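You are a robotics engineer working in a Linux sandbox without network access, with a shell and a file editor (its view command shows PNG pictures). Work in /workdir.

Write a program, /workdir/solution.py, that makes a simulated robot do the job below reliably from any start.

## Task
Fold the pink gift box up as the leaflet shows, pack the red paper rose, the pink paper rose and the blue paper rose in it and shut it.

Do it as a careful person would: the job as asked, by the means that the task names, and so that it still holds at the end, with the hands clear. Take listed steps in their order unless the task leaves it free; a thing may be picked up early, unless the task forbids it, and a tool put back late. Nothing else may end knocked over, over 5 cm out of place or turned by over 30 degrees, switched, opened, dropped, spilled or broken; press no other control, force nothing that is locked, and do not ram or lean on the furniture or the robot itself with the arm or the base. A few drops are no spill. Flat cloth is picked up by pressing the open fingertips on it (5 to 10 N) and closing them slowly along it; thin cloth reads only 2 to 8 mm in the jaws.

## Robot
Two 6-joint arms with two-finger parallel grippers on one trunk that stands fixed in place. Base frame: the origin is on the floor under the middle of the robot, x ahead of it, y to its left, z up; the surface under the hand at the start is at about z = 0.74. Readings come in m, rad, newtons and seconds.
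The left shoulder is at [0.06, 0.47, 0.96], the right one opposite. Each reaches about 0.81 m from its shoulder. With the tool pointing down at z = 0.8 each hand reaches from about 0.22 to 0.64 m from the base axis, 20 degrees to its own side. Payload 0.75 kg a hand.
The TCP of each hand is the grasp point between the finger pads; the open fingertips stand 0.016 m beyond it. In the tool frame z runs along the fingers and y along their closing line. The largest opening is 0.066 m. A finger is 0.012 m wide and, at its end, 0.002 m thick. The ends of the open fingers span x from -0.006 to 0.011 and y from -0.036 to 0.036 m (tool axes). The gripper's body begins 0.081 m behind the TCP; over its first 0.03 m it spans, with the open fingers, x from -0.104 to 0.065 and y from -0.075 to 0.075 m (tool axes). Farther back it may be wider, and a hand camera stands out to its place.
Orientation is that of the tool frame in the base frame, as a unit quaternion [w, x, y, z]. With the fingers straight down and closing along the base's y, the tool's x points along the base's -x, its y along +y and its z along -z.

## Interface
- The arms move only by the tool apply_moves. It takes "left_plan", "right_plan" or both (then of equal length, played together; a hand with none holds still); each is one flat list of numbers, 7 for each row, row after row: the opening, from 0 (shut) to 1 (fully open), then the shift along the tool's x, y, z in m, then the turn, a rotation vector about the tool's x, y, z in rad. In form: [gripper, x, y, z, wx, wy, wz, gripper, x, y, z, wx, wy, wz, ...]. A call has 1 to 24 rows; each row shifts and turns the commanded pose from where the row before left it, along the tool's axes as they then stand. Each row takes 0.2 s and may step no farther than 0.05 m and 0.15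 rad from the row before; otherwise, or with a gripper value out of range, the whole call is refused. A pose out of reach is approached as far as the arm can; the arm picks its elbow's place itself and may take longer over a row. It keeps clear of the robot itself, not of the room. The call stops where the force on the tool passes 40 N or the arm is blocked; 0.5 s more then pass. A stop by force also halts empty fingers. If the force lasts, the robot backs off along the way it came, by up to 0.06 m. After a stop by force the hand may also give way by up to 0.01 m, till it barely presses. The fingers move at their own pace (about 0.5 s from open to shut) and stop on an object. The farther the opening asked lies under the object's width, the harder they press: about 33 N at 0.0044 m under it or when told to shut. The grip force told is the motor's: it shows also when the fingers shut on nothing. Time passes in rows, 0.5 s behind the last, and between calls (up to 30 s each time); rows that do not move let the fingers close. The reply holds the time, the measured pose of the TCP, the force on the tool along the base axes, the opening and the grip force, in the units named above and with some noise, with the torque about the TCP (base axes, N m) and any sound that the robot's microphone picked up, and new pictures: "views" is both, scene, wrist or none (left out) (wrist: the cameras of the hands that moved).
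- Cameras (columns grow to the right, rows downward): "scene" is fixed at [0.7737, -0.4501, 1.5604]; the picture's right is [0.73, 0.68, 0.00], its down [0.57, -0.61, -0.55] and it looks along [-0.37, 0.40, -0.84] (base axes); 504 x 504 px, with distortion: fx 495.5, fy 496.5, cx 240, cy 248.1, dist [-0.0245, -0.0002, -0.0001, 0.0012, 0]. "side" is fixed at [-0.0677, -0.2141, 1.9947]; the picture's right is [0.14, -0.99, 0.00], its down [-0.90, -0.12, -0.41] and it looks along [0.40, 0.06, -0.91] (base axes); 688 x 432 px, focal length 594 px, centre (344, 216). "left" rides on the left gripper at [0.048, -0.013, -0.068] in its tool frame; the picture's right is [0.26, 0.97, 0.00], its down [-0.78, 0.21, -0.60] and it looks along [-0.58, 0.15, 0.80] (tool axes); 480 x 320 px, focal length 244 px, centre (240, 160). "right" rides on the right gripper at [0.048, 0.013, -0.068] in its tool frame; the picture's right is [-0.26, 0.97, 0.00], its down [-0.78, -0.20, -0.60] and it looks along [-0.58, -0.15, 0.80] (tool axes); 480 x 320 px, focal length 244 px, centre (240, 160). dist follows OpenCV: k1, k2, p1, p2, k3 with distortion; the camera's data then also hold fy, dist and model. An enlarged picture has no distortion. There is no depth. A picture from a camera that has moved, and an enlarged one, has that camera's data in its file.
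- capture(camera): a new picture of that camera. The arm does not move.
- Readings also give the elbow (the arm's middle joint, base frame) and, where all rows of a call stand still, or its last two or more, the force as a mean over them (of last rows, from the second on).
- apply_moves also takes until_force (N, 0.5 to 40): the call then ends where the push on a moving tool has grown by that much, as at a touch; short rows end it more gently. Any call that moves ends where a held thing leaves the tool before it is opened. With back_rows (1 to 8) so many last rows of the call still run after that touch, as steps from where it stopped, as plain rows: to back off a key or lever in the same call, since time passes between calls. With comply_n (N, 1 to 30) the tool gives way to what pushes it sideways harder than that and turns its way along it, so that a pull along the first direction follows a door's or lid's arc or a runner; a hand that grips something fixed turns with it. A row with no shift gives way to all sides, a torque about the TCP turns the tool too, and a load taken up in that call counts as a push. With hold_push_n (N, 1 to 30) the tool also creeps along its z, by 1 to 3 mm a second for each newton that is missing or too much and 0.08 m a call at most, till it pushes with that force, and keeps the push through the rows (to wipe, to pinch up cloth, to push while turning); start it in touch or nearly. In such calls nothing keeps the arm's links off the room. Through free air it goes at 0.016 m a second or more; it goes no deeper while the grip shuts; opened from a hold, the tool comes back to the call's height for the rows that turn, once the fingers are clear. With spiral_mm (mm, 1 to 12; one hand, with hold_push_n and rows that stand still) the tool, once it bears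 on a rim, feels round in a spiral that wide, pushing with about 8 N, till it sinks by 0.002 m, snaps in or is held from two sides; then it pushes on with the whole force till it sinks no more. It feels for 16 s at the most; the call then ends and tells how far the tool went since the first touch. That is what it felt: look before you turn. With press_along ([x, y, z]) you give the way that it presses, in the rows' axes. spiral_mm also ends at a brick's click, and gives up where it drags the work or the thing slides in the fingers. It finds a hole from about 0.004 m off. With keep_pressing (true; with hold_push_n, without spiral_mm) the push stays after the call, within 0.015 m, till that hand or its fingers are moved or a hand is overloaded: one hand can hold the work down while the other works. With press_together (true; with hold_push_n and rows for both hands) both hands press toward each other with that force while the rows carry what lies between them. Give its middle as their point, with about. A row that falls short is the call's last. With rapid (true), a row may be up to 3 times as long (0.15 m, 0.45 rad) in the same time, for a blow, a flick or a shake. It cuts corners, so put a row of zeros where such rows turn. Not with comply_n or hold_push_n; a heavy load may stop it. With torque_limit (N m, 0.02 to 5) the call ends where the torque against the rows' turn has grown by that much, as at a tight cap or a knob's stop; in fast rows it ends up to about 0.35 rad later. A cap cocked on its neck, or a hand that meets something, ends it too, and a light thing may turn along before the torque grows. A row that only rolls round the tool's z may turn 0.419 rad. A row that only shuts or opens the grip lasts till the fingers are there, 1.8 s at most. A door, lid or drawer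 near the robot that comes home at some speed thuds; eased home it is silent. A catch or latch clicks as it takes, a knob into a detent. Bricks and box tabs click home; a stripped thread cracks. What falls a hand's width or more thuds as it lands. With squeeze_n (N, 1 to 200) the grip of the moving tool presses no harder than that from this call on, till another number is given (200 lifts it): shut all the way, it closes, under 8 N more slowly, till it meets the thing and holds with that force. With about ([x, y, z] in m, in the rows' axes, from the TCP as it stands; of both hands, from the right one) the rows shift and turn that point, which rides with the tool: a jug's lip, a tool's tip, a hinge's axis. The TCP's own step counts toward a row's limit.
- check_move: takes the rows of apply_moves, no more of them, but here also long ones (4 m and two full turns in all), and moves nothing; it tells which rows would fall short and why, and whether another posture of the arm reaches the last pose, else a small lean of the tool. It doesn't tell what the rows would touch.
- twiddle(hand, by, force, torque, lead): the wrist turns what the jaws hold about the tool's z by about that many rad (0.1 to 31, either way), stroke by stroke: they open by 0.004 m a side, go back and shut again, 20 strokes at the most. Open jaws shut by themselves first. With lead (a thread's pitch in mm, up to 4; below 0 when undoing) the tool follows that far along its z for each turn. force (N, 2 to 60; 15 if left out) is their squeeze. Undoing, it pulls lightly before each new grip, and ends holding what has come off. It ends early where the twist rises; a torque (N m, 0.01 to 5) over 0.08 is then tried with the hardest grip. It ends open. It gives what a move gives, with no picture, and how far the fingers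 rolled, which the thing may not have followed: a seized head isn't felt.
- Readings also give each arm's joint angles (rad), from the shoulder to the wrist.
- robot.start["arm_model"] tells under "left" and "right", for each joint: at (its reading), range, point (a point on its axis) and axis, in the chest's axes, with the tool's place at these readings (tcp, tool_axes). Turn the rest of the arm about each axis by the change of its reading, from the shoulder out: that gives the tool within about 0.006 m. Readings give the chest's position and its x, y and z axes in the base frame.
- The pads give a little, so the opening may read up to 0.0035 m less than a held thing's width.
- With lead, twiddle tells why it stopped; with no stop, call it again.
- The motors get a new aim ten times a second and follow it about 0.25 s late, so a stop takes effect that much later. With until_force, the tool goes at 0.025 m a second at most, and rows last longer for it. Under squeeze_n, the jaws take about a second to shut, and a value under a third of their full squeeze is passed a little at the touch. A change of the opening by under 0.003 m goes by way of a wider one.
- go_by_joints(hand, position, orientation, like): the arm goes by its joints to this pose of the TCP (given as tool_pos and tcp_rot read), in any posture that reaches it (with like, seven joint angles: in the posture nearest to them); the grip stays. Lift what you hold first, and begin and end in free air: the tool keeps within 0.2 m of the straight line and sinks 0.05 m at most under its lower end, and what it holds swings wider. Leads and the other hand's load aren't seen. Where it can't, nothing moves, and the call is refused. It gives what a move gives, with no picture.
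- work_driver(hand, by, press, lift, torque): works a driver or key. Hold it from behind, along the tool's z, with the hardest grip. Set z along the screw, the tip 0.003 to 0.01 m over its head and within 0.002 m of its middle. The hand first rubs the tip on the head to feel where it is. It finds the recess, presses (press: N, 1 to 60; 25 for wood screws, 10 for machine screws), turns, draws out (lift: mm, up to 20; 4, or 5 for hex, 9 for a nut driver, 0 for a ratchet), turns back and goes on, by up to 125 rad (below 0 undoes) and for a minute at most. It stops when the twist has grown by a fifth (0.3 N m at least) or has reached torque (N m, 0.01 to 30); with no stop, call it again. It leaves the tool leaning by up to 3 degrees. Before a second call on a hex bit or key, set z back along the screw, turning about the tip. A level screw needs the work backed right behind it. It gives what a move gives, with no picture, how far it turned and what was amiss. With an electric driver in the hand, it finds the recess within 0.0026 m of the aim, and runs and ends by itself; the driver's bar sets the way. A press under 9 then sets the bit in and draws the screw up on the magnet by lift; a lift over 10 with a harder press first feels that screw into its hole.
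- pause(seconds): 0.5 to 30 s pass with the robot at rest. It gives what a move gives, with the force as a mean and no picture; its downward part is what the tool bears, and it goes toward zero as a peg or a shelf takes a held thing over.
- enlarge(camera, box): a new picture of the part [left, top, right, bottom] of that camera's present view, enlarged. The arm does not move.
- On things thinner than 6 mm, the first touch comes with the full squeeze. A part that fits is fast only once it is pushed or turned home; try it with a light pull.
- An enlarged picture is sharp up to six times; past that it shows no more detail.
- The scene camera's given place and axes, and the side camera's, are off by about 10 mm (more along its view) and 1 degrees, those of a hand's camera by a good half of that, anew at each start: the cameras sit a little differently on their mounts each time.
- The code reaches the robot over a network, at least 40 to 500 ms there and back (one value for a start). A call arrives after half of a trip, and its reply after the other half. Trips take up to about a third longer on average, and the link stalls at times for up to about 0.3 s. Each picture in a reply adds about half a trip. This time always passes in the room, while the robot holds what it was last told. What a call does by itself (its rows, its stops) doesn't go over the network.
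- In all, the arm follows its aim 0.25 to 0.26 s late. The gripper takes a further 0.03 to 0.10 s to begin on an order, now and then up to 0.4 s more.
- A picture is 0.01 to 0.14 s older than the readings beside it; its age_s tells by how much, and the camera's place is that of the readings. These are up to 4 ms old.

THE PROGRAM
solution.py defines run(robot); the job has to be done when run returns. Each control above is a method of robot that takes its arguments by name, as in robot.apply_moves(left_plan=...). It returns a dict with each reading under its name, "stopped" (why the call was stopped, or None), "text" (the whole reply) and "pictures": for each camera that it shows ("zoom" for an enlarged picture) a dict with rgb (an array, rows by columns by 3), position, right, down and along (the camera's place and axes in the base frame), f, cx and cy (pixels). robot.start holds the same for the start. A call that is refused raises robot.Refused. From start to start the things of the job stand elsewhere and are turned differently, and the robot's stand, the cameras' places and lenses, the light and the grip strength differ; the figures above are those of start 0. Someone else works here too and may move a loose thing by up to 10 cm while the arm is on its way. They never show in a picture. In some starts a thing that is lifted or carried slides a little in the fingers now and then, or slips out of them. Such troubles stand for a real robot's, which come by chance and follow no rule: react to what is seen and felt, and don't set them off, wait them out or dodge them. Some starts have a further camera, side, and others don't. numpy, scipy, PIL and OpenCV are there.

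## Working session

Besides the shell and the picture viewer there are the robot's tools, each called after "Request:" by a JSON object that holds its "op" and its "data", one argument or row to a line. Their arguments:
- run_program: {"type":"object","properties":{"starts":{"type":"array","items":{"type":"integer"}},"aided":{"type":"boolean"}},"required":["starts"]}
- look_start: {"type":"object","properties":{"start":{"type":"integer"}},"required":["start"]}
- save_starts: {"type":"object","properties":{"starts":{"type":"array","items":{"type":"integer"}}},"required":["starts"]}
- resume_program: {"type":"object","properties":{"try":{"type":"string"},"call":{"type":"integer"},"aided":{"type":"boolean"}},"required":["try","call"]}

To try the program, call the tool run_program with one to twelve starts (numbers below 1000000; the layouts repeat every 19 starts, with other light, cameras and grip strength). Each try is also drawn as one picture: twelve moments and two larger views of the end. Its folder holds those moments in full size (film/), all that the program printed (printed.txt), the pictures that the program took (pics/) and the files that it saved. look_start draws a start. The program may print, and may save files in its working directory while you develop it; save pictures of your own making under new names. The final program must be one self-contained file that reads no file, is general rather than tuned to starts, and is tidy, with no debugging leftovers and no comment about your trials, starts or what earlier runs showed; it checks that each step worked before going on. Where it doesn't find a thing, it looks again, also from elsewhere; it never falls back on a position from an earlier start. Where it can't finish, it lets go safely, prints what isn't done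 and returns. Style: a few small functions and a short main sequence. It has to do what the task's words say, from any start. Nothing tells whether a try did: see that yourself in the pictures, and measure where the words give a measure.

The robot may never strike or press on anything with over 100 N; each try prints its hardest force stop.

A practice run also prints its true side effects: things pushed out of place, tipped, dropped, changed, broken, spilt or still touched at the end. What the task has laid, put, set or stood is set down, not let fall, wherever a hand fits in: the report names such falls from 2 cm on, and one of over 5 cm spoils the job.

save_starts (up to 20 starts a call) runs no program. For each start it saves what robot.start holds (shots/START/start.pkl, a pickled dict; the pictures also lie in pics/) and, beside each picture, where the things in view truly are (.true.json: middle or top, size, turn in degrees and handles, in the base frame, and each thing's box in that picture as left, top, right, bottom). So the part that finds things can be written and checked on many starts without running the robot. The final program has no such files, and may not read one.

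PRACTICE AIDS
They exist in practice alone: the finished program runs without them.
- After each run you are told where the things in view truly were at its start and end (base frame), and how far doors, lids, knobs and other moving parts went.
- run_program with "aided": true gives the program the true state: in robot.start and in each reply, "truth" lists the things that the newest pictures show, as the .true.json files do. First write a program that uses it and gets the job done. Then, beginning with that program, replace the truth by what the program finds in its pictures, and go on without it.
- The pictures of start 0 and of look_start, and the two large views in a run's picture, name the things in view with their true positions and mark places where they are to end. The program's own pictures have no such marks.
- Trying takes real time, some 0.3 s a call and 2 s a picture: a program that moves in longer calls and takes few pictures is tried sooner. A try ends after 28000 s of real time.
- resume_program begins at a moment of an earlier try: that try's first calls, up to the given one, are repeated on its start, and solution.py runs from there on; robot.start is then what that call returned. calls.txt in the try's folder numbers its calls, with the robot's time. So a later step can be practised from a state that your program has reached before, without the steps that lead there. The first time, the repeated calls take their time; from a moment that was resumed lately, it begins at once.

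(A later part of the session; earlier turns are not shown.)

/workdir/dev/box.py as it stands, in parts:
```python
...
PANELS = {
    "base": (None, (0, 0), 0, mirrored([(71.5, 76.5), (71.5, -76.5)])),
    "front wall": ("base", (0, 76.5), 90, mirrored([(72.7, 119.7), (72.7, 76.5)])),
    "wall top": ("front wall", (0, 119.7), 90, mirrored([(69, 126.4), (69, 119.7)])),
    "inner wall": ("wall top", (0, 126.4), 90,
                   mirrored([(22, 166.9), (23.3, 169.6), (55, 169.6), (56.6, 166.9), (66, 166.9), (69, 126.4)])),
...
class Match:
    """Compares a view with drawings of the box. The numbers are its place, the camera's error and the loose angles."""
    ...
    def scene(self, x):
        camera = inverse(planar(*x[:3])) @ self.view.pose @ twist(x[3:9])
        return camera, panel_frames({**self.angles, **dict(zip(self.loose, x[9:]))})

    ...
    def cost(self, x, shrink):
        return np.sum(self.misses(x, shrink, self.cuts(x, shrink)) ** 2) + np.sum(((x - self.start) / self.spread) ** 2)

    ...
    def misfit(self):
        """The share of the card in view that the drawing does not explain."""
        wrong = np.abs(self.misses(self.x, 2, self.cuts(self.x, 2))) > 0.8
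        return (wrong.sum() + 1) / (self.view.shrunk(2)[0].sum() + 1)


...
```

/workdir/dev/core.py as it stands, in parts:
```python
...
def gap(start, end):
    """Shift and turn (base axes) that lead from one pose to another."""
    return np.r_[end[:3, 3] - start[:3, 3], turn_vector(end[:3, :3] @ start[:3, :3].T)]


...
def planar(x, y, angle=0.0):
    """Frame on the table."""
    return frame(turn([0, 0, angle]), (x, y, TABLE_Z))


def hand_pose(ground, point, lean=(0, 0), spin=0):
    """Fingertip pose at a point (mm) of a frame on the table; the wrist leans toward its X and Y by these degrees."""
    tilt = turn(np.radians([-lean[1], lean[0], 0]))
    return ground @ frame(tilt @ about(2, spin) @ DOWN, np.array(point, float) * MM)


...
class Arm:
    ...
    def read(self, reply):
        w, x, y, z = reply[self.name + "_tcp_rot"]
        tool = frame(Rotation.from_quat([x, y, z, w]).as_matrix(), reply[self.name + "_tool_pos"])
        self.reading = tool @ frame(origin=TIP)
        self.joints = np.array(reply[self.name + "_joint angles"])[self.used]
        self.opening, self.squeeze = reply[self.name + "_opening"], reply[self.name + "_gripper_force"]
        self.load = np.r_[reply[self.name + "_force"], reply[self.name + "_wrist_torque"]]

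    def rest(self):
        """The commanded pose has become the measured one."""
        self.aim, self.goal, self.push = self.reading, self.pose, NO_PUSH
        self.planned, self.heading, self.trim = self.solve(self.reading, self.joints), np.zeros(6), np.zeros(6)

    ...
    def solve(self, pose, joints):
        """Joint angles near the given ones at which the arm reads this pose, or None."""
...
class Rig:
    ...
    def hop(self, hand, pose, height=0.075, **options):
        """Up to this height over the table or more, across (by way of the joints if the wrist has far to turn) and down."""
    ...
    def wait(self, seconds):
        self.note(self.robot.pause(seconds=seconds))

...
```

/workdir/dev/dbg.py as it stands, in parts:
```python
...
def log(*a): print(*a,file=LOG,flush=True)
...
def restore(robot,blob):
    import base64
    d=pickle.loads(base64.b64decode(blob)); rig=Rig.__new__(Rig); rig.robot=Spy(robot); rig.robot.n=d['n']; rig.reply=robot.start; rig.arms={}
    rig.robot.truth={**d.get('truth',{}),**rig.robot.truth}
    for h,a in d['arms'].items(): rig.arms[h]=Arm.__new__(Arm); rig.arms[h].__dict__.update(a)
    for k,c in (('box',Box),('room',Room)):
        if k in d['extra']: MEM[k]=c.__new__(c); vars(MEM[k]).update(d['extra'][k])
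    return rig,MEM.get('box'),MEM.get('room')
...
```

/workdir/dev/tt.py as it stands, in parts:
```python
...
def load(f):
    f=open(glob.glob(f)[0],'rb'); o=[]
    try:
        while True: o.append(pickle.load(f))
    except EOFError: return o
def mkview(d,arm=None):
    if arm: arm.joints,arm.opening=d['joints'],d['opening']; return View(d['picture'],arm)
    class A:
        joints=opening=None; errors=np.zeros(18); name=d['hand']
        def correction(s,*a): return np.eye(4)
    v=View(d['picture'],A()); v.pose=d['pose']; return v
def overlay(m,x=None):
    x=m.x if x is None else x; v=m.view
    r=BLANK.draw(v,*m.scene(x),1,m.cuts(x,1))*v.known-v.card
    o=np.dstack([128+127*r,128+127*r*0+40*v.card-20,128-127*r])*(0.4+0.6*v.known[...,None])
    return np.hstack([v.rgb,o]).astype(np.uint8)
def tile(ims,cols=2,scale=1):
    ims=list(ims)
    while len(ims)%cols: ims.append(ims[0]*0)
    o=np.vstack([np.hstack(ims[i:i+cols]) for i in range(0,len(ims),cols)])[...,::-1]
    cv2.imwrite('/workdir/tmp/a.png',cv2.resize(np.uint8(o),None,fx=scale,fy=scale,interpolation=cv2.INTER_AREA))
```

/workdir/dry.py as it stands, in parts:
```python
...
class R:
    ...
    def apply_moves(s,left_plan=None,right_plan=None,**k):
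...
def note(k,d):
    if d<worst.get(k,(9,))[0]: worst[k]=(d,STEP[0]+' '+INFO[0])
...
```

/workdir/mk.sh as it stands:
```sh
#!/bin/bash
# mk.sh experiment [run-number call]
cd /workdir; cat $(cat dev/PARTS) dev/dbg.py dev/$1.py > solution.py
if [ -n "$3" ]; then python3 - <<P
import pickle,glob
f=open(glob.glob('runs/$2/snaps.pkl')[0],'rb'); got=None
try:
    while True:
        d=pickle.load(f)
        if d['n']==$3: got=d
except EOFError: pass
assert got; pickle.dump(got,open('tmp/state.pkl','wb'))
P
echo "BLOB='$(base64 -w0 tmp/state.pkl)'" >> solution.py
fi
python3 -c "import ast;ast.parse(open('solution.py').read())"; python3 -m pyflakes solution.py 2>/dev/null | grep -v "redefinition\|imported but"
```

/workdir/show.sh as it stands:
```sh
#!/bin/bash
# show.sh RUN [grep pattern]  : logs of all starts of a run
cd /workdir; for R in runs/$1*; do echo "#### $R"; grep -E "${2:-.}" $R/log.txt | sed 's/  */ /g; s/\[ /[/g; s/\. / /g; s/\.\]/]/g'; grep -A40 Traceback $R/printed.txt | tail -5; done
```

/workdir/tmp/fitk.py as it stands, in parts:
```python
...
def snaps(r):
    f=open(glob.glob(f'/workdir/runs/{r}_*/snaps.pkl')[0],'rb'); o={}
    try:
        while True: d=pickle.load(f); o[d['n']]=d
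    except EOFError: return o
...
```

```bash
cd /workdir; ./show.sh 064_start15 | cut -c1-200; ./show.sh 064_start4 | cut -c1-220; cat dry.py; cat dev/tt.py; grep -n "go_by_joints" -r dev/*.py dev/old/*.py | head
```

```text
#### runs/064_start15
== [0] 0s find | [322 -97 1]
 call 19 ["left hand out of reach, approached as far as the arm can: row 14 (row 14: the arm can't take that pose from this posture; short by 0.018 m and 0.07 ra"]
[71] calib True 11111111111111 std 0.73 max 2.9 seed err [-0.3 -6.9 -1.2] err [1.3 -0.3 -0.1]
red[531 -83]e2 pink[417 123]e3 blue[501 91]e2
== [113] 186s clear | [322 -97 1]
[117] sight pink[420 125]e5
[127] carry l pink False [420 125] [510 180] lean 12
[132] sight pink[421 140]e4
[142] carry l pink False [421 140] [390 210] lean 12
[147] sight pink[420 150]e5
[157] carry l pink False [420 150] [390 210] lean 12
[162] sight pink[415 169]e4
[171] carry l pink False [415 169] [390 210] lean 12
[176] sight pink[411 183]e5
[185] carry l pink False [411 183] [390 210] lean 12
[190] sight blue[502 92]e3
[200] carry l blue False [502 92] [525 150] lean 12
[205] sight blue[494 97]e3
[215] carry l blue False [494 97] [525 150] lean 12
[220] sight blue[486 104]e3
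[230] carry l blue False [486 104] [525 150] lean 12
[235] sight blue[484 113]e4
[245] carry l blue False [484 113] [525 150] lean 12
[250] sight blue[479 119]e4
[260] carry l blue False [479 119] [525 150] lean 12
[265] sight red[534 -81]e3
[279] carry r red True [534 -81] [480 -60] lean 34
[285] sight red[483 -64]e4
[297] carry l red True [483 -64] [555 165] lean 34
== [300] 531s lay out | [322 -97 1]
[304] see#37 r mf6.2 at [322 -96 1] err [-0.1 0.8 -0.3] 
[312] see#38 r mf10.6 at [367 -89 -1] err [1.9 -2.8 -0.8] 
[376] calib True 11111111111111 std 0.69 max 3.0 seed err [1.9 -2.8 -0.8] err [0.6 -1.3 -0.5]
== [376] 659s far side | [365 -86 0]
[380] see#53 r mf0.4 at [366 -87 -0] err [1.2 -1.1 -0.3] Fs=0/0 FF=-2/0 FB=-3/0
[398] see#54 r mf0.9 at [357 -94 -0] err [0.6 -2.9 -0 ] Fs=9/12 FF=-0/0 FB=-2/0
[411] see#55 r mf0.1 at [356 -93 -1] err [0.7 -0.8 -0.7] Fs=30/34 FF=1/0 FB=34/0
[423] see#56 r mf0.5 at [349 -95 -1] err [0.1 0.4 -0.5] Fs=73/72 FF=0/0 FB=4/0
[440] see#57 r mf0.1 at [345 -96 -0] err [-0.1 -0.2 -0.3] Fs=87/86 FF=-5/-6 FB=-3/-6
[457] see#58 r mf0.1 at [343 -100 0] err [1.1 -1.8 -0.7] Fs=92/90 FF=-19/-20 FB=-17/-20
== [457] 877s near side | Fs=90 FF=-20 FB=-20 [342 -98 1]
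[461] see#59 r mf0.1 at [342 -99 0] err [0.1 -0.8 -0.7] Ns=-2/0 NF=1/0 NB=11/0
[473] see#60 r mf12.3 at [365 -82 0] err [0.3 2.5 0.3] Fs=91/90
[489] see#61 r mf0.1 at [363 -84 0] err [-1.2 1.2 -0.8] Ns=-3/0 NF=2/0 NB=13/0
[505] see#62 r mf0.1 at [362 -84 0] err [-0.6 1.1 -0.6] Ns=-7/0 NF=2/0 NB=28/0
[523] see#63 r mf0.1 at [363 -85 0] err [1.7 -0.2 -0.6] Ns=3/8 NF=2/0 NB=9/0
[541] see#64 r mf0.1 at [363 -83 0] err [-0.4 0.6 -0.8] Ns=19/22 NF=2/0 NB=6/0
[554] see#65 r mf0.1 at [361 -84 1] err [-0.3 -0.9 -0.5] Ns=32/34 NF=2/0 NB=4/0
[566] see#66 r mf0.1 at [361 -85 1] err [-0.1 -2 -0.5] Ns=81/81 NF=1/-0 NB=-1/-0
[581] see#67 r mf0.1 at [364 -83 -1] err [-0.5 -0.3 -0.7] Ns=96/96 NF=-43/-42 NB=-42/-42
== [581] 1159s back ears | Fs=90 Ns=96 FF=-20 NF=-42 FB=-20 NB=-42 [365 -83 0]
[593] see#68 r mf4.2 at [334 -43 0] err [1.9 0.4 -0.7] Fs=89/89
[603] see#69 r mf0.1 at [332 -44 0] err [-0.3 0.5 0.1] FB=-19/-20 NB=-29/-42 Fs=89/89 Ns=97/96
[617] see#70 r mf1.0 at [330 -45 0] err [-2.4 -1.1 0.2] FB=87/88 NB=-12/-42 Fs=89/90 Ns=87/96
[630] see#71 r mf1.5 at [332 -45 -0] err [1.9 1.5 -0.1] FB=88/88 NB=87/88 Fs=90/90 Ns=83/89
== [631] 1278s front ears | Fs=90 Ns=89 FF=-20 NF=-42 FB=88 NB=88 [329 -43 0]
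[642] see#72 l mf0.5 at [331 -42 -0] err [2.1 0 -0.1] FF=-20/-20 NF=87/-42 Fs=90/90 Ns=91/89
[656] see#73 l mf0.7 at [332 -45 0] err [0.5 0.7 -0.9] FF=84/82 NF=85/-42 Fs=88/88 Ns=91/89
== [657] 1341s front | Fs=88 Ns=89 FF=82 NF=-42 FB=88 NB=88 [329 -46 1]
[661] see#74 l mf12.9 at [327 -45 -0] err [-1.5 1.2 -1.2] iw=-0/-0
[680] see#75 l mf17.8 at [331 -56 1] err [1 1.2 -0.5] iw=0/-0
[697] see#76 l mf8.6 at [332 -68 0] err [-0.4 -0.8 -0.6] iw=-2/-0
[710] see#77 r mf2.9 at [327 -49 0] err [-0.2 -0.1 -0.8] Fs=87/87
[728] see#78 l mf12.8 at [328 -59 0] err [-1.3 0.7 -0.6] iw=-1/-0
[745] see#79 l mf11.3 at [331 -71 1] err [0.3 -0.5 -0.3] iw=-0/-0
[758] see#80 r mf3.6 at [327 -47 0] err [-1.2 1.8 0.3] Fs=87/86
[776] see#81 l mf16.2 at [329 -61 -0] err [-0.4 0.3 -1.1] iw=0/-1
[793] see#82 l mf7.6 at [330 -71 0] err [0.2 0.6 -0.5] iw=-2/-0
[806] see#83 r mf3.7 at [327 -51 1] err [-1.5 1.1 -0.5] Fs=86/86
[824] see#84 l mf13.2 at [330 -61 0] err [-0.1 1 -0.5] iw=-2/-1
[841] see#85 l mf6.3 at [333 -75 1] err [-0.5 -0.6 -0.1] iw=1/-1
[854] see#86 r mf4.0 at [328 -52 0] err [-1.2 0.7 -0.7] Fs=85/85
[872] see#87 l mf12.4 at [330 -62 1] err [0.1 0.3 -0.5] iw=-1/-1
EXC Failed('the inner wall does not stay up') [('fold_front', 1374), ('raise_panel', 1352)]
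== [884] 1846s FAILED | Fs=85 Ns=89 FF=81 NF=-41 FB=87 NB=87 [333 -73 1]
#### runs/064_start4
== [0] 0s find | [349 -161 -39]
 call 46 ["right hand out of reach, approached as far as the arm can: row 9 (row 9: the arm would meet the robot's body; short by 0.001 m and 0.052 rad)"]
 call 47 ["right hand out of reach, approached as far as the arm can: row 1 (row 1: the arm would meet the robot's body; short by 0.007 m and 0.07 rad)"]
[68] calib True 1111111111111 std 0.77 max 2.8 seed err [4.2 -15.9 2.8] err [3.9 2 0.2]
red[324 99]e3 pink[497 59]e4 blue[539 -13]e5
== [110] 150s clear | [349 -161 -39]
[114] sight red[325 98]e4
EXC Failed('there is no free spot for the red rose') [('clear_roses', 984), ('move_rose', 965)]
== [114] 158s FAILED | [349 -161 -39]
"""dry.py [dx dy dtheta]: all folding steps on a purely kinematic stand-in; reports reach errors and clearance to glue/pompom places."""
import sys,pickle,numpy as np
for p in open('/workdir/dev/PARTS').read().split(): exec(open('/workdir/'+p).read())
start=pickle.load(open('/workdir/shots/1/start.pkl','rb')); OFF=np.array([float(x) for x in sys.argv[1:4]] or [0,0,0])*[1e-3,1e-3,1/57.3]
GLUE=[(.42,.175),(.46,.175),(.47,.225),(.42,.225)]; worst={}; STEP=['']; INFO=['']
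class R:
    class Refused(Exception): pass
    def __init__(s): s.a={h:Arm(start,h) for h in HANDS}; s.start=start; s.t=0
    def reply(s):
        r=dict(start,stopped=None,text='')
        for h,a in s.a.items():
            t=a.aim@frame(origin=-TIP); x,y,z,w=Rotation.from_matrix(t[:3,:3]).as_quat(); q=np.zeros(7); q[a.used]=a.joints
            r.update({h+'_tool_pos':t[:3,3],h+'_tcp_rot':[w,x,y,z],h+'_joint angles':q,h+'_opening':a.grip*.066,h+'_gripper_force':5})
        return r
    def apply_moves(s,left_plan=None,right_plan=None,**k):
        s.t+=.7+len(left_plan or right_plan)/35
        for h,p in (('left',left_plan),('right',right_plan)):
            if p is None: continue
            a=s.a[h]
            for r in np.reshape(p,(-1,7)):
                assert np.linalg.norm(r[1:4])<=.05 and np.linalg.norm(r[4:])<=.15,r
                a.aim=a.aim@frame(origin=-TIP)@frame(turn(r[4:]),r[1:4])@frame(origin=TIP); a.grip=r[0]
                q=a.solve(a.aim,a.joints)
                if q is None: print('aim out of reach',STEP,h,a.aim[:3,3])
                else: a.joints=q
        return s.reply()
    def pause(s,seconds): s.t+=seconds; return s.reply()
    def capture(s,camera): return dict(pictures=start['pictures'])
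def View(*a): return None
oldrow=Arm.row; GOAL={}
def note(k,d):
    if d<worst.get(k,(9,))[0]: worst[k]=(d,STEP[0]+' '+INFO[0])
def row(a,pose,grip,push):
    r=oldrow(a,pose,grip,push); B=HAND_BALLS.copy(); B[[0,1,4,5],1]-=np.sign(B[[0,1,4,5],1])*.033*(1-grip); P=carry(pose,B[:,:3]); GOAL[a.name]=P; INFO[0]=f'{a.name} {np.round((pose[:3,3]-[0,0,.74])*1e3)} z{np.round(pose[:3,2],1)} x{np.round(pose[:3,0],1)} g{grip:.1f}'
    for g in GLUE:
        for n,c,rad,top in (('glue',g,.015,.854),('pom',np.add(g,(-.13,.025)),.024,.765)):
            note((n,g),(np.hypot(np.maximum(np.linalg.norm(P[:,:2]-c,axis=1)-rad,0),np.maximum(P[:,2]-top,0))-B[:,3]).min())
    if len(GOAL)==2: note(('hands',STEP[0].split()[0]),(np.linalg.norm(GOAL['left'][:,None]-GOAL['right'],axis=2)-B[:,3]-B[:,3,None]).min())
    note('q5',abs(a.planned[4])/57.3*57.3/17.45)
    return r
Arm.row=row
TR={}
def observe(rig,box,hand,point,loose=(),distance=270,guesses=()):
    rig.look(hand,carry(box.pose,np.r_[point,0]*MM),distance,(0,12*HANDS[hand])); box.angles.update({k:TR.get(k,0) for k in loose})
def after(name,f):
    old=globals()[name]
    def new(*a,**k): base=STEP[0]; STEP[0]=base+' '+name; old(*a,**k); f(*a); STEP[0]=base
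    globals()[name]=new
NAME=['']
after('fold_pass',lambda rig,h,hi,sp,d,st,top,r: TR.update({NAME[0]:{0:20,20:55,55:92}[int(st)] if NAME[0]!='flap' or st==0 else 60}))
after('shift',lambda rig,box,t: setattr(box,'place',box.place+OFF*[1,1,.1]))
after('fold_ear',lambda rig,h,box,s,e,st: TR.update({f"{'far' if s>0 else 'near'} {'front' if e>0 else 'back'} ear":85}))
after('raise_front',lambda *a: TR.update(zip(FRONT,(40,8,41)))); after('lock_front',lambda *a: TR.update(zip(FRONT,(90,90,90))))
after('lift_lid',lambda *a: TR.update({'back wall':40})); after('tuck_flap',lambda *a: TR.update({'back wall':88,'lid':92}))
rig=Rig(R()); box=Box(SIDES_PLACE+OFF)
def do(name,f,*a):
    STEP[0]=name.replace(' ','_'); NAME[0]=name; t=rig.robot.t
    try: f(rig,box,*a)
    except Failed as e: print('FAILED',STEP,e)
    print(name,round(rig.robot.t-t),end='; ')
for h in HANDS: STEP[0]='park'; rig.park(h)
for n in ('far side','near side'): do(n,raise_panel,n,SIDES_PLACE)
for e in ('back','front'): do(e+' ears',fold_ears,e)
do('inner wall',fold_front)
for n in ('far wing','near wing','flap'): do(n,raise_panel,n,WINGS_PLACE)
do('back wall',raise_back_wall); do('shut',shut_lid); print()
for k,(d,s) in worst.items():
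    if d<.03: print(k,round(d*1e3),s)
"""offline tests"""
import pickle,glob,time,sys
for p in open('/workdir/dev/PARTS').read().split(): exec(open('/workdir/'+p).read())
np.set_printoptions(precision=1,suppress=True,linewidth=200)
U=np.array([1e3,1e3,57.3])
def load(f):
    f=open(glob.glob(f)[0],'rb'); o=[]
    try:
        while True: o.append(pickle.load(f))
    except EOFError: return o
def mkview(d,arm=None):
    if arm: arm.joints,arm.opening=d['joints'],d['opening']; return View(d['picture'],arm)
    class A:
        joints=opening=None; errors=np.zeros(18); name=d['hand']
        def correction(s,*a): return np.eye(4)
    v=View(d['picture'],A()); v.pose=d['pose']; return v
def overlay(m,x=None):
    x=m.x if x is None else x; v=m.view
    r=BLANK.draw(v,*m.scene(x),1,m.cuts(x,1))*v.known-v.card
    o=np.dstack([128+127*r,128+127*r*0+40*v.card-20,128-127*r])*(0.4+0.6*v.known[...,None])
    return np.hstack([v.rgb,o]).astype(np.uint8)
def tile(ims,cols=2,scale=1):
    ims=list(ims)
    while len(ims)%cols: ims.append(ims[0]*0)
    o=np.vstack([np.hstack(ims[i:i+cols]) for i in range(0,len(ims),cols)])[...,::-1]
    cv2.imwrite('/workdir/tmp/a.png',cv2.resize(np.uint8(o),None,fx=scale,fy=scale,interpolation=cv2.INTER_AREA))
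dev/lib.py:51:        r=s.robot.go_by_joints(hand=h,position=[float(x) for x in p],orientation=[float(q[3]),*map(float,q[:3])],**kw)
```

```bash
cd /workdir; cat > dev/x.py <<'E'
def run(robot):
    rig,box,room=restore(robot,BLOB); a=rig.arms['left']
    def show(t): log(t,rig.robot.clock,'aim-reading',gap(a.reading,a.aim)*np.repeat([1e3,57.3],3),'trim',a.trim*np.repeat([1e3,57.3],3),'right',gap(rig.arms['right'].reading,rig.arms['right'].aim)*1e3)
    rig.wait(.5); show('start')
    r=rig.reply
    rep=rig.robot.go_by_joints(hand='left',position=r['left_tool_pos'],orientation=r['left_tcp_rot'],like=r['left_joint angles']); log(rep['text'][:300]); 
    a.rest(); rig.note(rep); show('anchored')
    for p,s in (((.35,.2),0),((.5,.15),90),((.3,.1),-60)):
        rig.hop('left',hand_pose(planar(*p),(0,0,150),(0,12),s)); show('hop')
    # a row that falls short
    rep=rig.robot.apply_moves(left_plan=[1,0,0,0,0,0.1,0]*12); log(rep['text'][:400]); rig.note(rep)
    r=rig.reply
    rep=rig.robot.go_by_joints(hand='left',position=r['left_tool_pos'],orientation=r['left_tcp_rot'],like=r['left_joint angles']); log(rep['text'][:100]); 
    a.rest(); rig.note(rep); show('anchored')
    for p,s in (((.35,.2),0),((.5,.15),90)):
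        rig.hop('left',hand_pose(planar(*p),(0,0,150),(0,12),s)); show('hop')
E
./mk.sh x 064_start1 111
```

```text
(no output)
```

Request:
{"op": "resume_program", "data": {
  "try": "064_start1",
  "call": 111,
  "aided": true
}}

```text
start 1: the program crashed; ended at 181 s after 10 calls; force stops 0; side effects: none; picture: runs/066_start1/film.png
truly, at the start (base frame, m): pink gift box middle [0.354, -0.061, 0.741], turned 171.0 degrees; paper rose middle [0.533, 0.154, 0.753], turned -14.0 degrees; pink gift box inside top [0.354, -0.063, 0.743], turned 171.0 degrees; paper rose middle [0.345, 0.172, 0.754], turned 61.0 degrees; paper rose middle [0.631, 0.075, 0.754], turned 99.0 degrees; glue applicator middle [0.52, 0.275, 0.804], turned -90.0 degrees; fringed pompom middle [0.39, 0.3, 0.751], turned 90.0 degrees; pink gift box inner wall middle [0.378, 0.084, 0.741], turned to 0.0 degrees (shut 90.0, open 0.0); pink gift box wall top middle [0.374, 0.06, 0.741], turned to 0.0 degrees (shut 90.0, open 0.0); pink gift box back wall middle [0.338, -0.158, 0.741], turned to -0.0 degrees (shut 90.0, open 0.0); pink gift box right back ear middle [0.247, -0.143, 0.741], turned to 0.0 degrees (shut 90.0, open 0.0); pink gift box front wall middle [0.37, 0.036, 0.741], turned to -0.0 degrees (shut 90.0, open 0.0); pink gift box right front ear middle [0.278, 0.052, 0.741], turned to -0.0 degrees (shut 90.0, open 0.0); pink gift box right side middle [0.262, -0.047, 0.741], turned to -0.0 degrees (shut 90.0, open 0.0); pink gift box left back ear middle [0.43, -0.173, 0.741], turned to 0.0 degrees (shut 90.0, open 0.0); pink gift box lid middle [0.324, -0.25, 0.741], turned to 0.0 degrees (shut 90.0, open 0.0)
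truly, at the end (base frame, m): pink gift box middle [0.354, -0.061, 0.741], turned 171.0 degrees; paper rose middle [0.533, 0.154, 0.753], turned -14.0 degrees; pink gift box inside top [0.354, -0.063, 0.743], turned 171.0 degrees; paper rose middle [0.345, 0.172, 0.754], turned 61.0 degrees; paper rose middle [0.631, 0.075, 0.754], turned 99.0 degrees; pink gift box right front ear middle [0.278, 0.052, 0.741], turned to -0.0 degrees (shut 90.0, open 0.0); pink gift box inner wall middle [0.378, 0.084, 0.741], turned to 0.0 degrees (shut 90.0, open 0.0); pink gift box wall top middle [0.374, 0.06, 0.741], turned to 0.0 degrees (shut 90.0, open 0.0); pink gift box front wall middle [0.37, 0.036, 0.741], turned to -0.0 degrees (shut 90.0, open 0.0); pink gift box right side middle [0.262, -0.047, 0.741], turned to -0.0 degrees (shut 90.0, open 0.0); pink gift box left front ear middle [0.462, 0.023, 0.741], turned to -0.0 degrees (shut 90.0, open 0.0); fringed pompom middle [0.39, 0.3, 0.751], turned 90.0 degrees; pink gift box lid flap middle [0.309, -0.338, 0.741], turned to 0.0 degrees (shut 90.0, open 0.0); pink gift box left side middle [0.446, -0.076, 0.741], turned to -0.0 degrees (shut 90.0, open 0.0); glue applicator middle [0.52, 0.275, 0.804], turned -90.0 degrees; pink gift box right back ear middle [0.247, -0.143, 0.741], turned to 0.0 degrees (shut 90.0, open 0.0)
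truly, parts that move: pink gift box inner wall turns from 90 (shut) to 0 (open) degrees: 0 at the start, 0 to 0 on the way, 0 at the end; pink gift box wall top turns from 90 (shut) to 0 (open) degrees: 0 at the start, 0 to 0 on the way, 0 at the end; pink gift box back wall turns from 90 (shut) to 0 (open) degrees: -0 at the start, -0 to -0 on the way, -0 at the end; pink gift box right back ear turns from 90 (shut) to 0 (open) degrees: 0 at the start, 0 to 0 on the way, 0 at the end; pink gift box front wall turns from 90 (shut) to 0 (open) degrees: -0 at the start, -0 to -0 on the way, -0 at the end; pink gift box right front ear turns from 90 (shut) to 0 (open) degrees: -0 at the start, -0 to -0 on the way, -0 at the end; pink gift box right side turns from 90 (shut) to 0 (open) degrees: -0 at the start, -0 to -0 on the way, -0 at the end; pink gift box left back ear turns from 90 (shut) to 0 (open) degrees: 0 at the start, 0 to 0 on the way, 0 at the end
Traceback (most recent call last):
  File "solution.py", line 1597, in run
    rig.hop('left',hand_pose(planar(*p),(0,0,150),(0,12),s)); show('hop')
    ~~~~~~~^^^^^^^^^^^^^^^^^^^^^^^^^^^^^^^^^^^^^^^^^^^^^^^^^
  File "solution.py", line 327, in hop
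    first, last = arm.posture(start, arm.planned), arm.posture(end)
                  ~~~~~~~~~~~^^^^^^^^^^^^^^^^^^^^
  File "solution.py", line 218, in posture
    return self.reach(pose, np.r_[self.planned[:3], 0, 1, 0] if near is None else near)[1]
                                  ~~~~~~~~~~~~^^^^
TypeError: 'NoneType' object is not subscriptable
```

```bash
cd /workdir; ./show.sh 066 | cut -c1-330
```

```text
#### runs/066_start1
start 157.2 aim-reading [10.6 -19.5 4.9 -3.7 -2.7 -4.2] trim [8 -8 8 -1.1 -1.1 -1.1] right [1 -0.1 -3.1 3.5 -11 -4.2]
clock: 158.1
left_tool_pos: [0.3893, 0.1462, 0.9418]
left_tcp_rot: [0.124, 0.702, 0.695, -0.093]
left_force: [0.1, -0.4, 1.9]
left_wrist_torque: [-0.02, 0.04, -0.01]
left_opening: 0.0661
left_gripper_force: 0.1
left_joint angles: [0.688, 0.255, 0.0, 1.667, 0.248, 1.004, -1.005]
left_elbow: [0.1622, 
anchored 158.1 aim-reading [0.4 -0.3 2.5 -0.2 -0.3 -0 ] trim [0 0 0 0 0 0] right [1 -0.1 -3.1 3.5 -11 -4.2]
hop 164.2 aim-reading [0.9 -0.6 2.9 -0.6 -0.5 0.1] trim [1.8 -2.2 8 -0.9 -1.1 0 ] right [1 -0.1 -3.2 3.5 -11 -4.2]
hop 169.0 aim-reading [2.8 -0.8 7.9 -0.6 -0.9 0.2] trim [2 -2.6 8 -1 -1.1 -0.1] right [1 -0.1 -3.3 3.5 -11 -4.2]
hop 177.4 aim-reading [-0.7 -3.4 11.6 -1.3 -0.5 0.3] trim [1.2 -3.1 8 -1.1 -0.7 0.4] right [1 -0.1 -3.4 3.5 -11 -4.2]
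 call 120 ['left hand out of reach, approached as far as the arm can: row 10 (row 10: joint 5 at its end (1 is at the shoulder); short by 0.001 m and 0.07 rad)']
clock: 180.2
left_tool_pos: [0.2974, 0.1032, 0.9076]
left_tcp_rot: [-0.324, 0.501, 0.785, 0.168]
left_force: [-5.0, 8.5, 0.1]
left_wrist_torque: [-0.16, -0.07, 0.0]
left_opening: 0.0661
left_gripper_force: 0.1
left_joint angles: [1.009, 0.923, 0.0, 0.782, -0.033, 2.185, -0.138]
left_elbow: [0.2059, 0.2364, 1.0934]
left hand out of reach, approached as far as the arm can: row 10 (row 10: joint 5 at
clock: 181.0
left_tool_pos: [0.2967, 0.1034, 0.9043]
left_tcp_rot: [-0.327, 0.502, 0.782, 0.171]
lef
anchored 181.0 aim-reading [0.7 -0.3 3.2 -0.5 -0.2 0.3] trim [0 0 0 0 0 0] right [1 -0.1 -3.5 3.5 -11 -4.2]
                  ~~~~~~~~~~~^^^^^^^^^^^^^^^^^^^^
  File "solution.py", line 218, in posture
    return self.reach(pose, np.r_[self.planned[:3], 0, 1, 0] if near is None else near)[1]
                                  ~~~~~~~~~~~~^^^^
TypeError: 'NoneType' object is not subscriptable
```

```bash
cd /workdir; cat > tmp/t4.py <<'E'
exec(open('/workdir/dev/tt.py').read())
ims=[]
for run in ('064_start4','064_start1','064_start10','064_start15'):
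    d=[d for d in load(f'/workdir/runs/{run}/snaps.pkl') if d['extra']['stage']=='clear'][0]
    D=d['extra']['room']['distances']; top=(D==0).sum(axis=2)
    im=np.dstack([np.clip(D[:,:,1]*3000,0,255),np.clip(top*12,0,255),(top>0)*200]).astype(np.uint8)
    im=cv2.resize(im,None,fx=5,fy=5,interpolation=cv2.INTER_NEAREST)
    for c,p in d['extra']['room']['roses'].items(): cv2.circle(im,(int((p[1]+.45)*500),int((p[0]-.15)*500)),10,(255,255,255),1)
    ims.append(im[::-1,::-1])
tile(ims,2)
E
python3 tmp/t4.py
```

```text
(no output)
```

View /workdir/tmp/a.png

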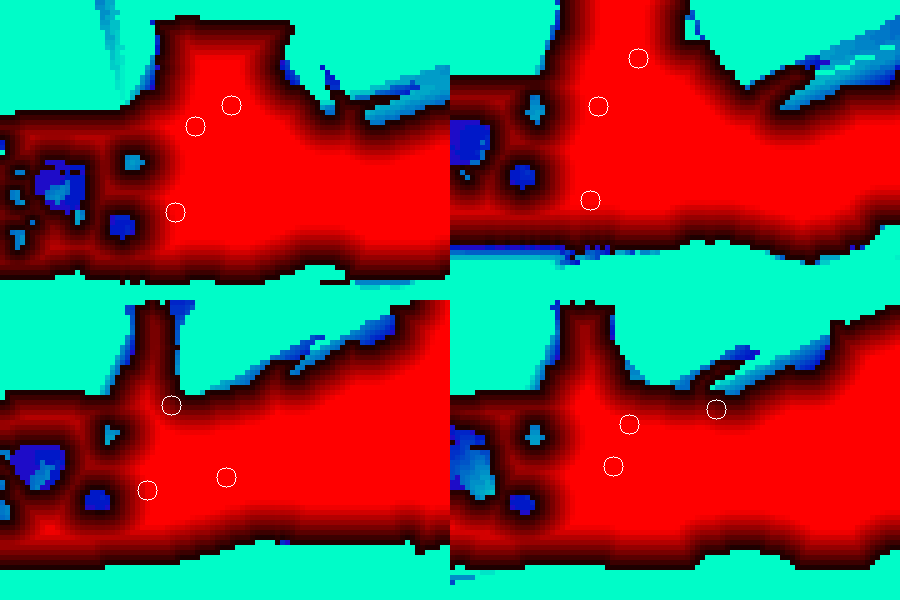

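```bash
cd /workdir; ls shots/4/pics shots/17/pics; python3 - <<'E'
import cv2,numpy as np,glob
ims=[]
for s in (4,1):
    f=sorted(glob.glob(f'/workdir/shots/{s}/pics/*side.png')+glob.glob(f'/workdir/shots/{s}/pics/*scene.png'))
    for g in f[:2]:
        im=cv2.imread(g); ims.append(cv2.resize(im,(int(im.shape[1]*430/im.shape[0]),430)))
    
rows=[np.hstack(ims[:2]),np.hstack(ims[2:])]; w=max(r.shape[1] for r in rows)
cv2.imwrite('/workdir/tmp/a.png',np.vstack([np.pad(r,((0,0),(0,w-r.shape[1]),(0,0))) for r in rows]))
E
```

```text
shots/17/pics:
000_left.json
000_left.png
000_left.true.json
000_right.json
000_right.png
000_right.true.json
000_scene.json
000_scene.png
000_scene.true.json
000_side.json
000_side.png
000_side.true.json

shots/4/pics:
000_left.json
000_left.png
000_left.true.json
000_right.json
000_right.png
000_right.true.json
000_scene.json
000_scene.png
000_scene.true.json
000_side.json
000_side.png
000_side.true.json
```

View /workdir/tmp/a.png

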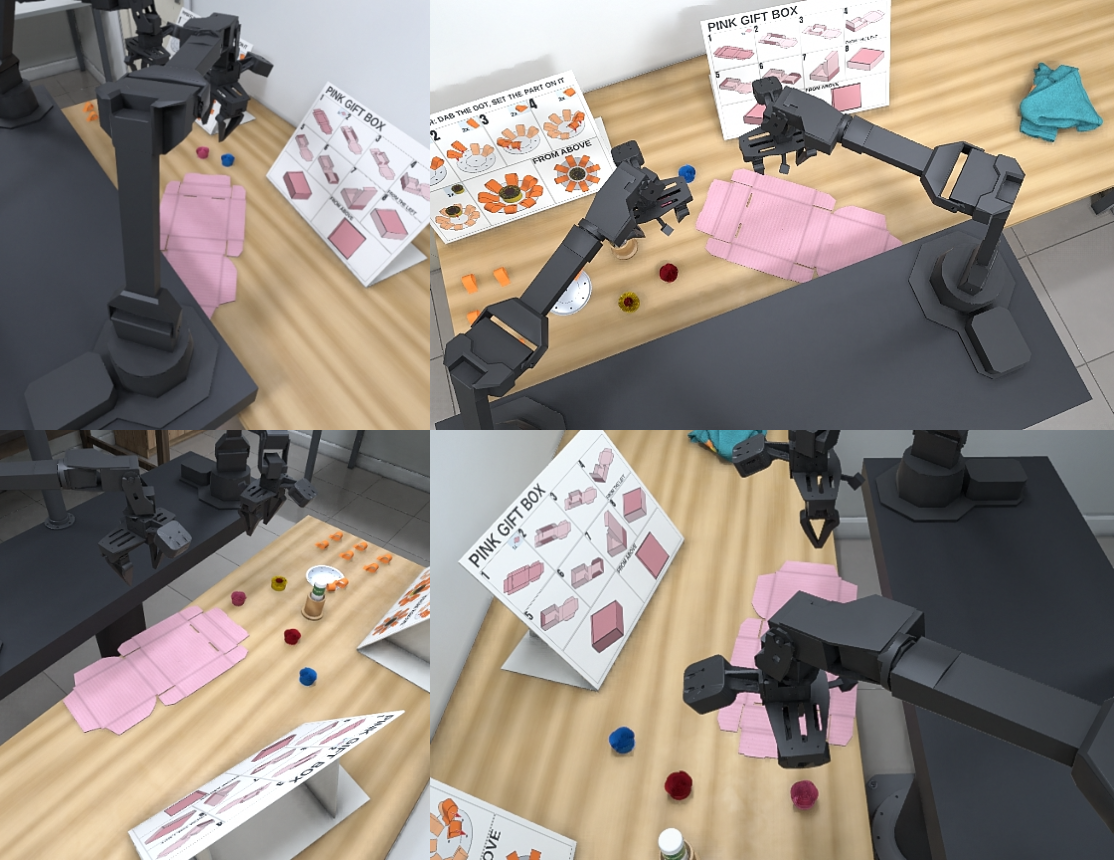

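```bash
cd /workdir; ./show.sh 063 "see|==|drag" | cut -c1-120 | head -50; grep -n -A22 "^def drag" runs/063_start4/solution.py
```

```text
#### runs/063_start1
[72] calib True 11111111111111 std 0.66 max 2.5 seed err [-4.1 -11 -1 ] err [4.1 -1.5 -0 ]
== [72] 103s calibrated | [354 -61 -9]
== [96] 137s surveyed | [354 -61 -9]
== [138] 205s cleared | [354 -61 -9]
[142] see#24 r mf0.1 at [358 -61 -9] err [3.8 0.2 -0 ] 
[150] see#25 r mf0.1 at [361 -62 -8] err [4 -0.3 -0.3] 
[158] see#26 r mf0.1 at [368 -64 -6] err [3.7 -2.1 0.4] 
[166] see#27 r mf0.1 at [370 -63 -6] err [4.7 -1.4 0.5] 
[174] see#28 r mf0.1 at [368 -64 -6] err [3.5 -1.1 0.4] 
[182] see#29 r mf0.1 at [370 -62 -5] err [3.1 -1.1 -0.2] 
    if settle(rig,box,SIDES_PLACE):
       ~~~~~~^^^^^^^^^^^^^^^^^^^^^
  File "solution.py", line 980, in settle
    raise Failed("the box could not be brought within reach of both hands")
<run_path>.Failed: the box could not be brought within reach of both hands
#### runs/063_start10
    reading, joints = self.reach(pose, self.planned)
                      ~~~~~~~~~~^^^^^^^^^^^^^^^^^^^^
  File "solution.py", line 209, in reach
    raise Failed(f"the {self.name} arm does not reach {np.round(pose[:3, 3], 3)}")
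<run_path>.Failed: the left arm does not reach [ 0.4 -0.1  0.9]
#### runs/063_start15
[68] calib True 1111111111111 std 0.72 max 2.2 seed err [-0.8 -8.9 -0.9] err [0.4 0.2 0.1]
== [68] 115s calibrated | [322 -97 1]
== [92] 152s surveyed | [322 -97 1]
    move_rose(rig, room, box, colour, np.r_[path, work])
    ~~~~~~~~~^^^^^^^^^^^^^^^^^^^^^^^^^^^^^^^^^^^^^^^^^^^
  File "solution.py", line 921, in move_rose
    raise Failed(f"the {colour} rose is out of reach")
<run_path>.Failed: the red rose is out of reach
#### runs/063_start4
[68] calib True 1111111111111 std 0.77 max 2.8 seed err [12 -15.2 3.3] err [4 2.1 0.2]
== [68] 95s calibrated | [349 -161 -39]
== [92] 127s surveyed | [349 -161 -39]
== [149] 221s cleared | [349 -161 -39]
[153] see#24 r mf0.1 at [355 -160 -39] err [6.2 1.3 0.1] 
[162] see#25 r mf0.1 at [376 -73 -24] err [1 1 0.6] 
[170] see#26 r mf0.3 at [376 -68 -23] err [2 2.7 -0.2] 
[178] see#27 r mf0.1 at [375 -68 -22] err [2.9 1.5 -0.1] 
[186] see#28 r mf0.1 at [375 -67 -21] err [3.2 0.1 -0.2] 
[194] see#29 r mf0.1 at [373 -65 -21] err [1.4 1.6 0.3] 
    if settle(rig,box,SIDES_PLACE):
       ~~~~~~^^^^^^^^^^^^^^^^^^^^^
  File "solution.py", line 980, in settle
    raise Failed("the box could not be brought within reach of both hands")
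<run_path>.Failed: the box could not be brought within reach of both hands
958:def drag(rig, box, target):
959-    """Slides the box over the table with the open fingertips on its base."""
960-    def at(place, height=2.5):
961-        return hand_pose(planar(*place), (0, 0, height))
962-    way = target - box.place
963-    friction = 5 * unit(way[:2]) * min(1, np.linalg.norm(way[:2]) / 0.02)
964-    rig.hop("right", at(box.place, 55), grip=1)
965-    rig.fly("right", at(box.place, 9))
966-    rig.move({"right": [(at(box.place), 1, NO_PUSH), (at(box.place), 1, pressing(18)), (at(box.place + 0.1 * way), 1, pressing(18, friction)),
967-                        (at(target), 1, pressing(18, friction)), (at(target), 1, pressing(12)), (at(target), 1, pressing(4)),
968-                        (at(target, 6), 1, NO_PUSH), (at(target, 60), 1, NO_PUSH)]}, step=0.012, swing=0.04)
969-    box.place = np.array(target)
970-
971-
972-def settle(rig, box, target, slack=0.008):
973-    """Drags the box until it lies at the target. Tells whether it had to be moved."""
974-    for count in range(5):
975-        way = target - box.place
976-        if np.linalg.norm(way[:2]) < slack and abs(way[2]) < 6 * slack:
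977-            return count > 0
978-        drag(rig, box, target)
979-        observe(rig, box, "right", (0, -30), distance=330)
980-    raise Failed("the box could not be brought within reach of both hands")
```

```bash
cd /workdir; cat > tmp/ov.py <<'E'
exec(open('/workdir/dev/tt.py').read())
L=load(f'/workdir/runs/{sys.argv[1]}*/looks.pkl'); ims=[]
for i in map(int,sys.argv[2:]):
    d=L[i]; v=mkview(d); ang={**dict.fromkeys(PANELS,0.),**{k:(0 if np.isnan(a) else a) for k,a in d['angles'].items()}}
    m=Match(v,d['box'],ang,[],(.004,.0015)).solve(); print(i,round(m.misfit()*1e3,1),round(m.cost(m.x,1)),(m.x[:3]-d['box'])*U); ims.append(overlay(m))
tile(ims,2,.6)
E
python3 tmp/ov.py 064_start15 37 38 60 74 69 72
```

```text
37 6.2 306 [-0.9 -1.1 -0.2]
38 10.6 474 [-0.9 -0.1 -0.5]
60 12.1 577 [-1.  -0.7  0.3]
74 11.9 401 [ 0.9 -0.9 -0.7]
69 0.1 92 [1.5 0.6 0. ]
72 0.9 112 [ 1.8 -0.4 -0.3]
```

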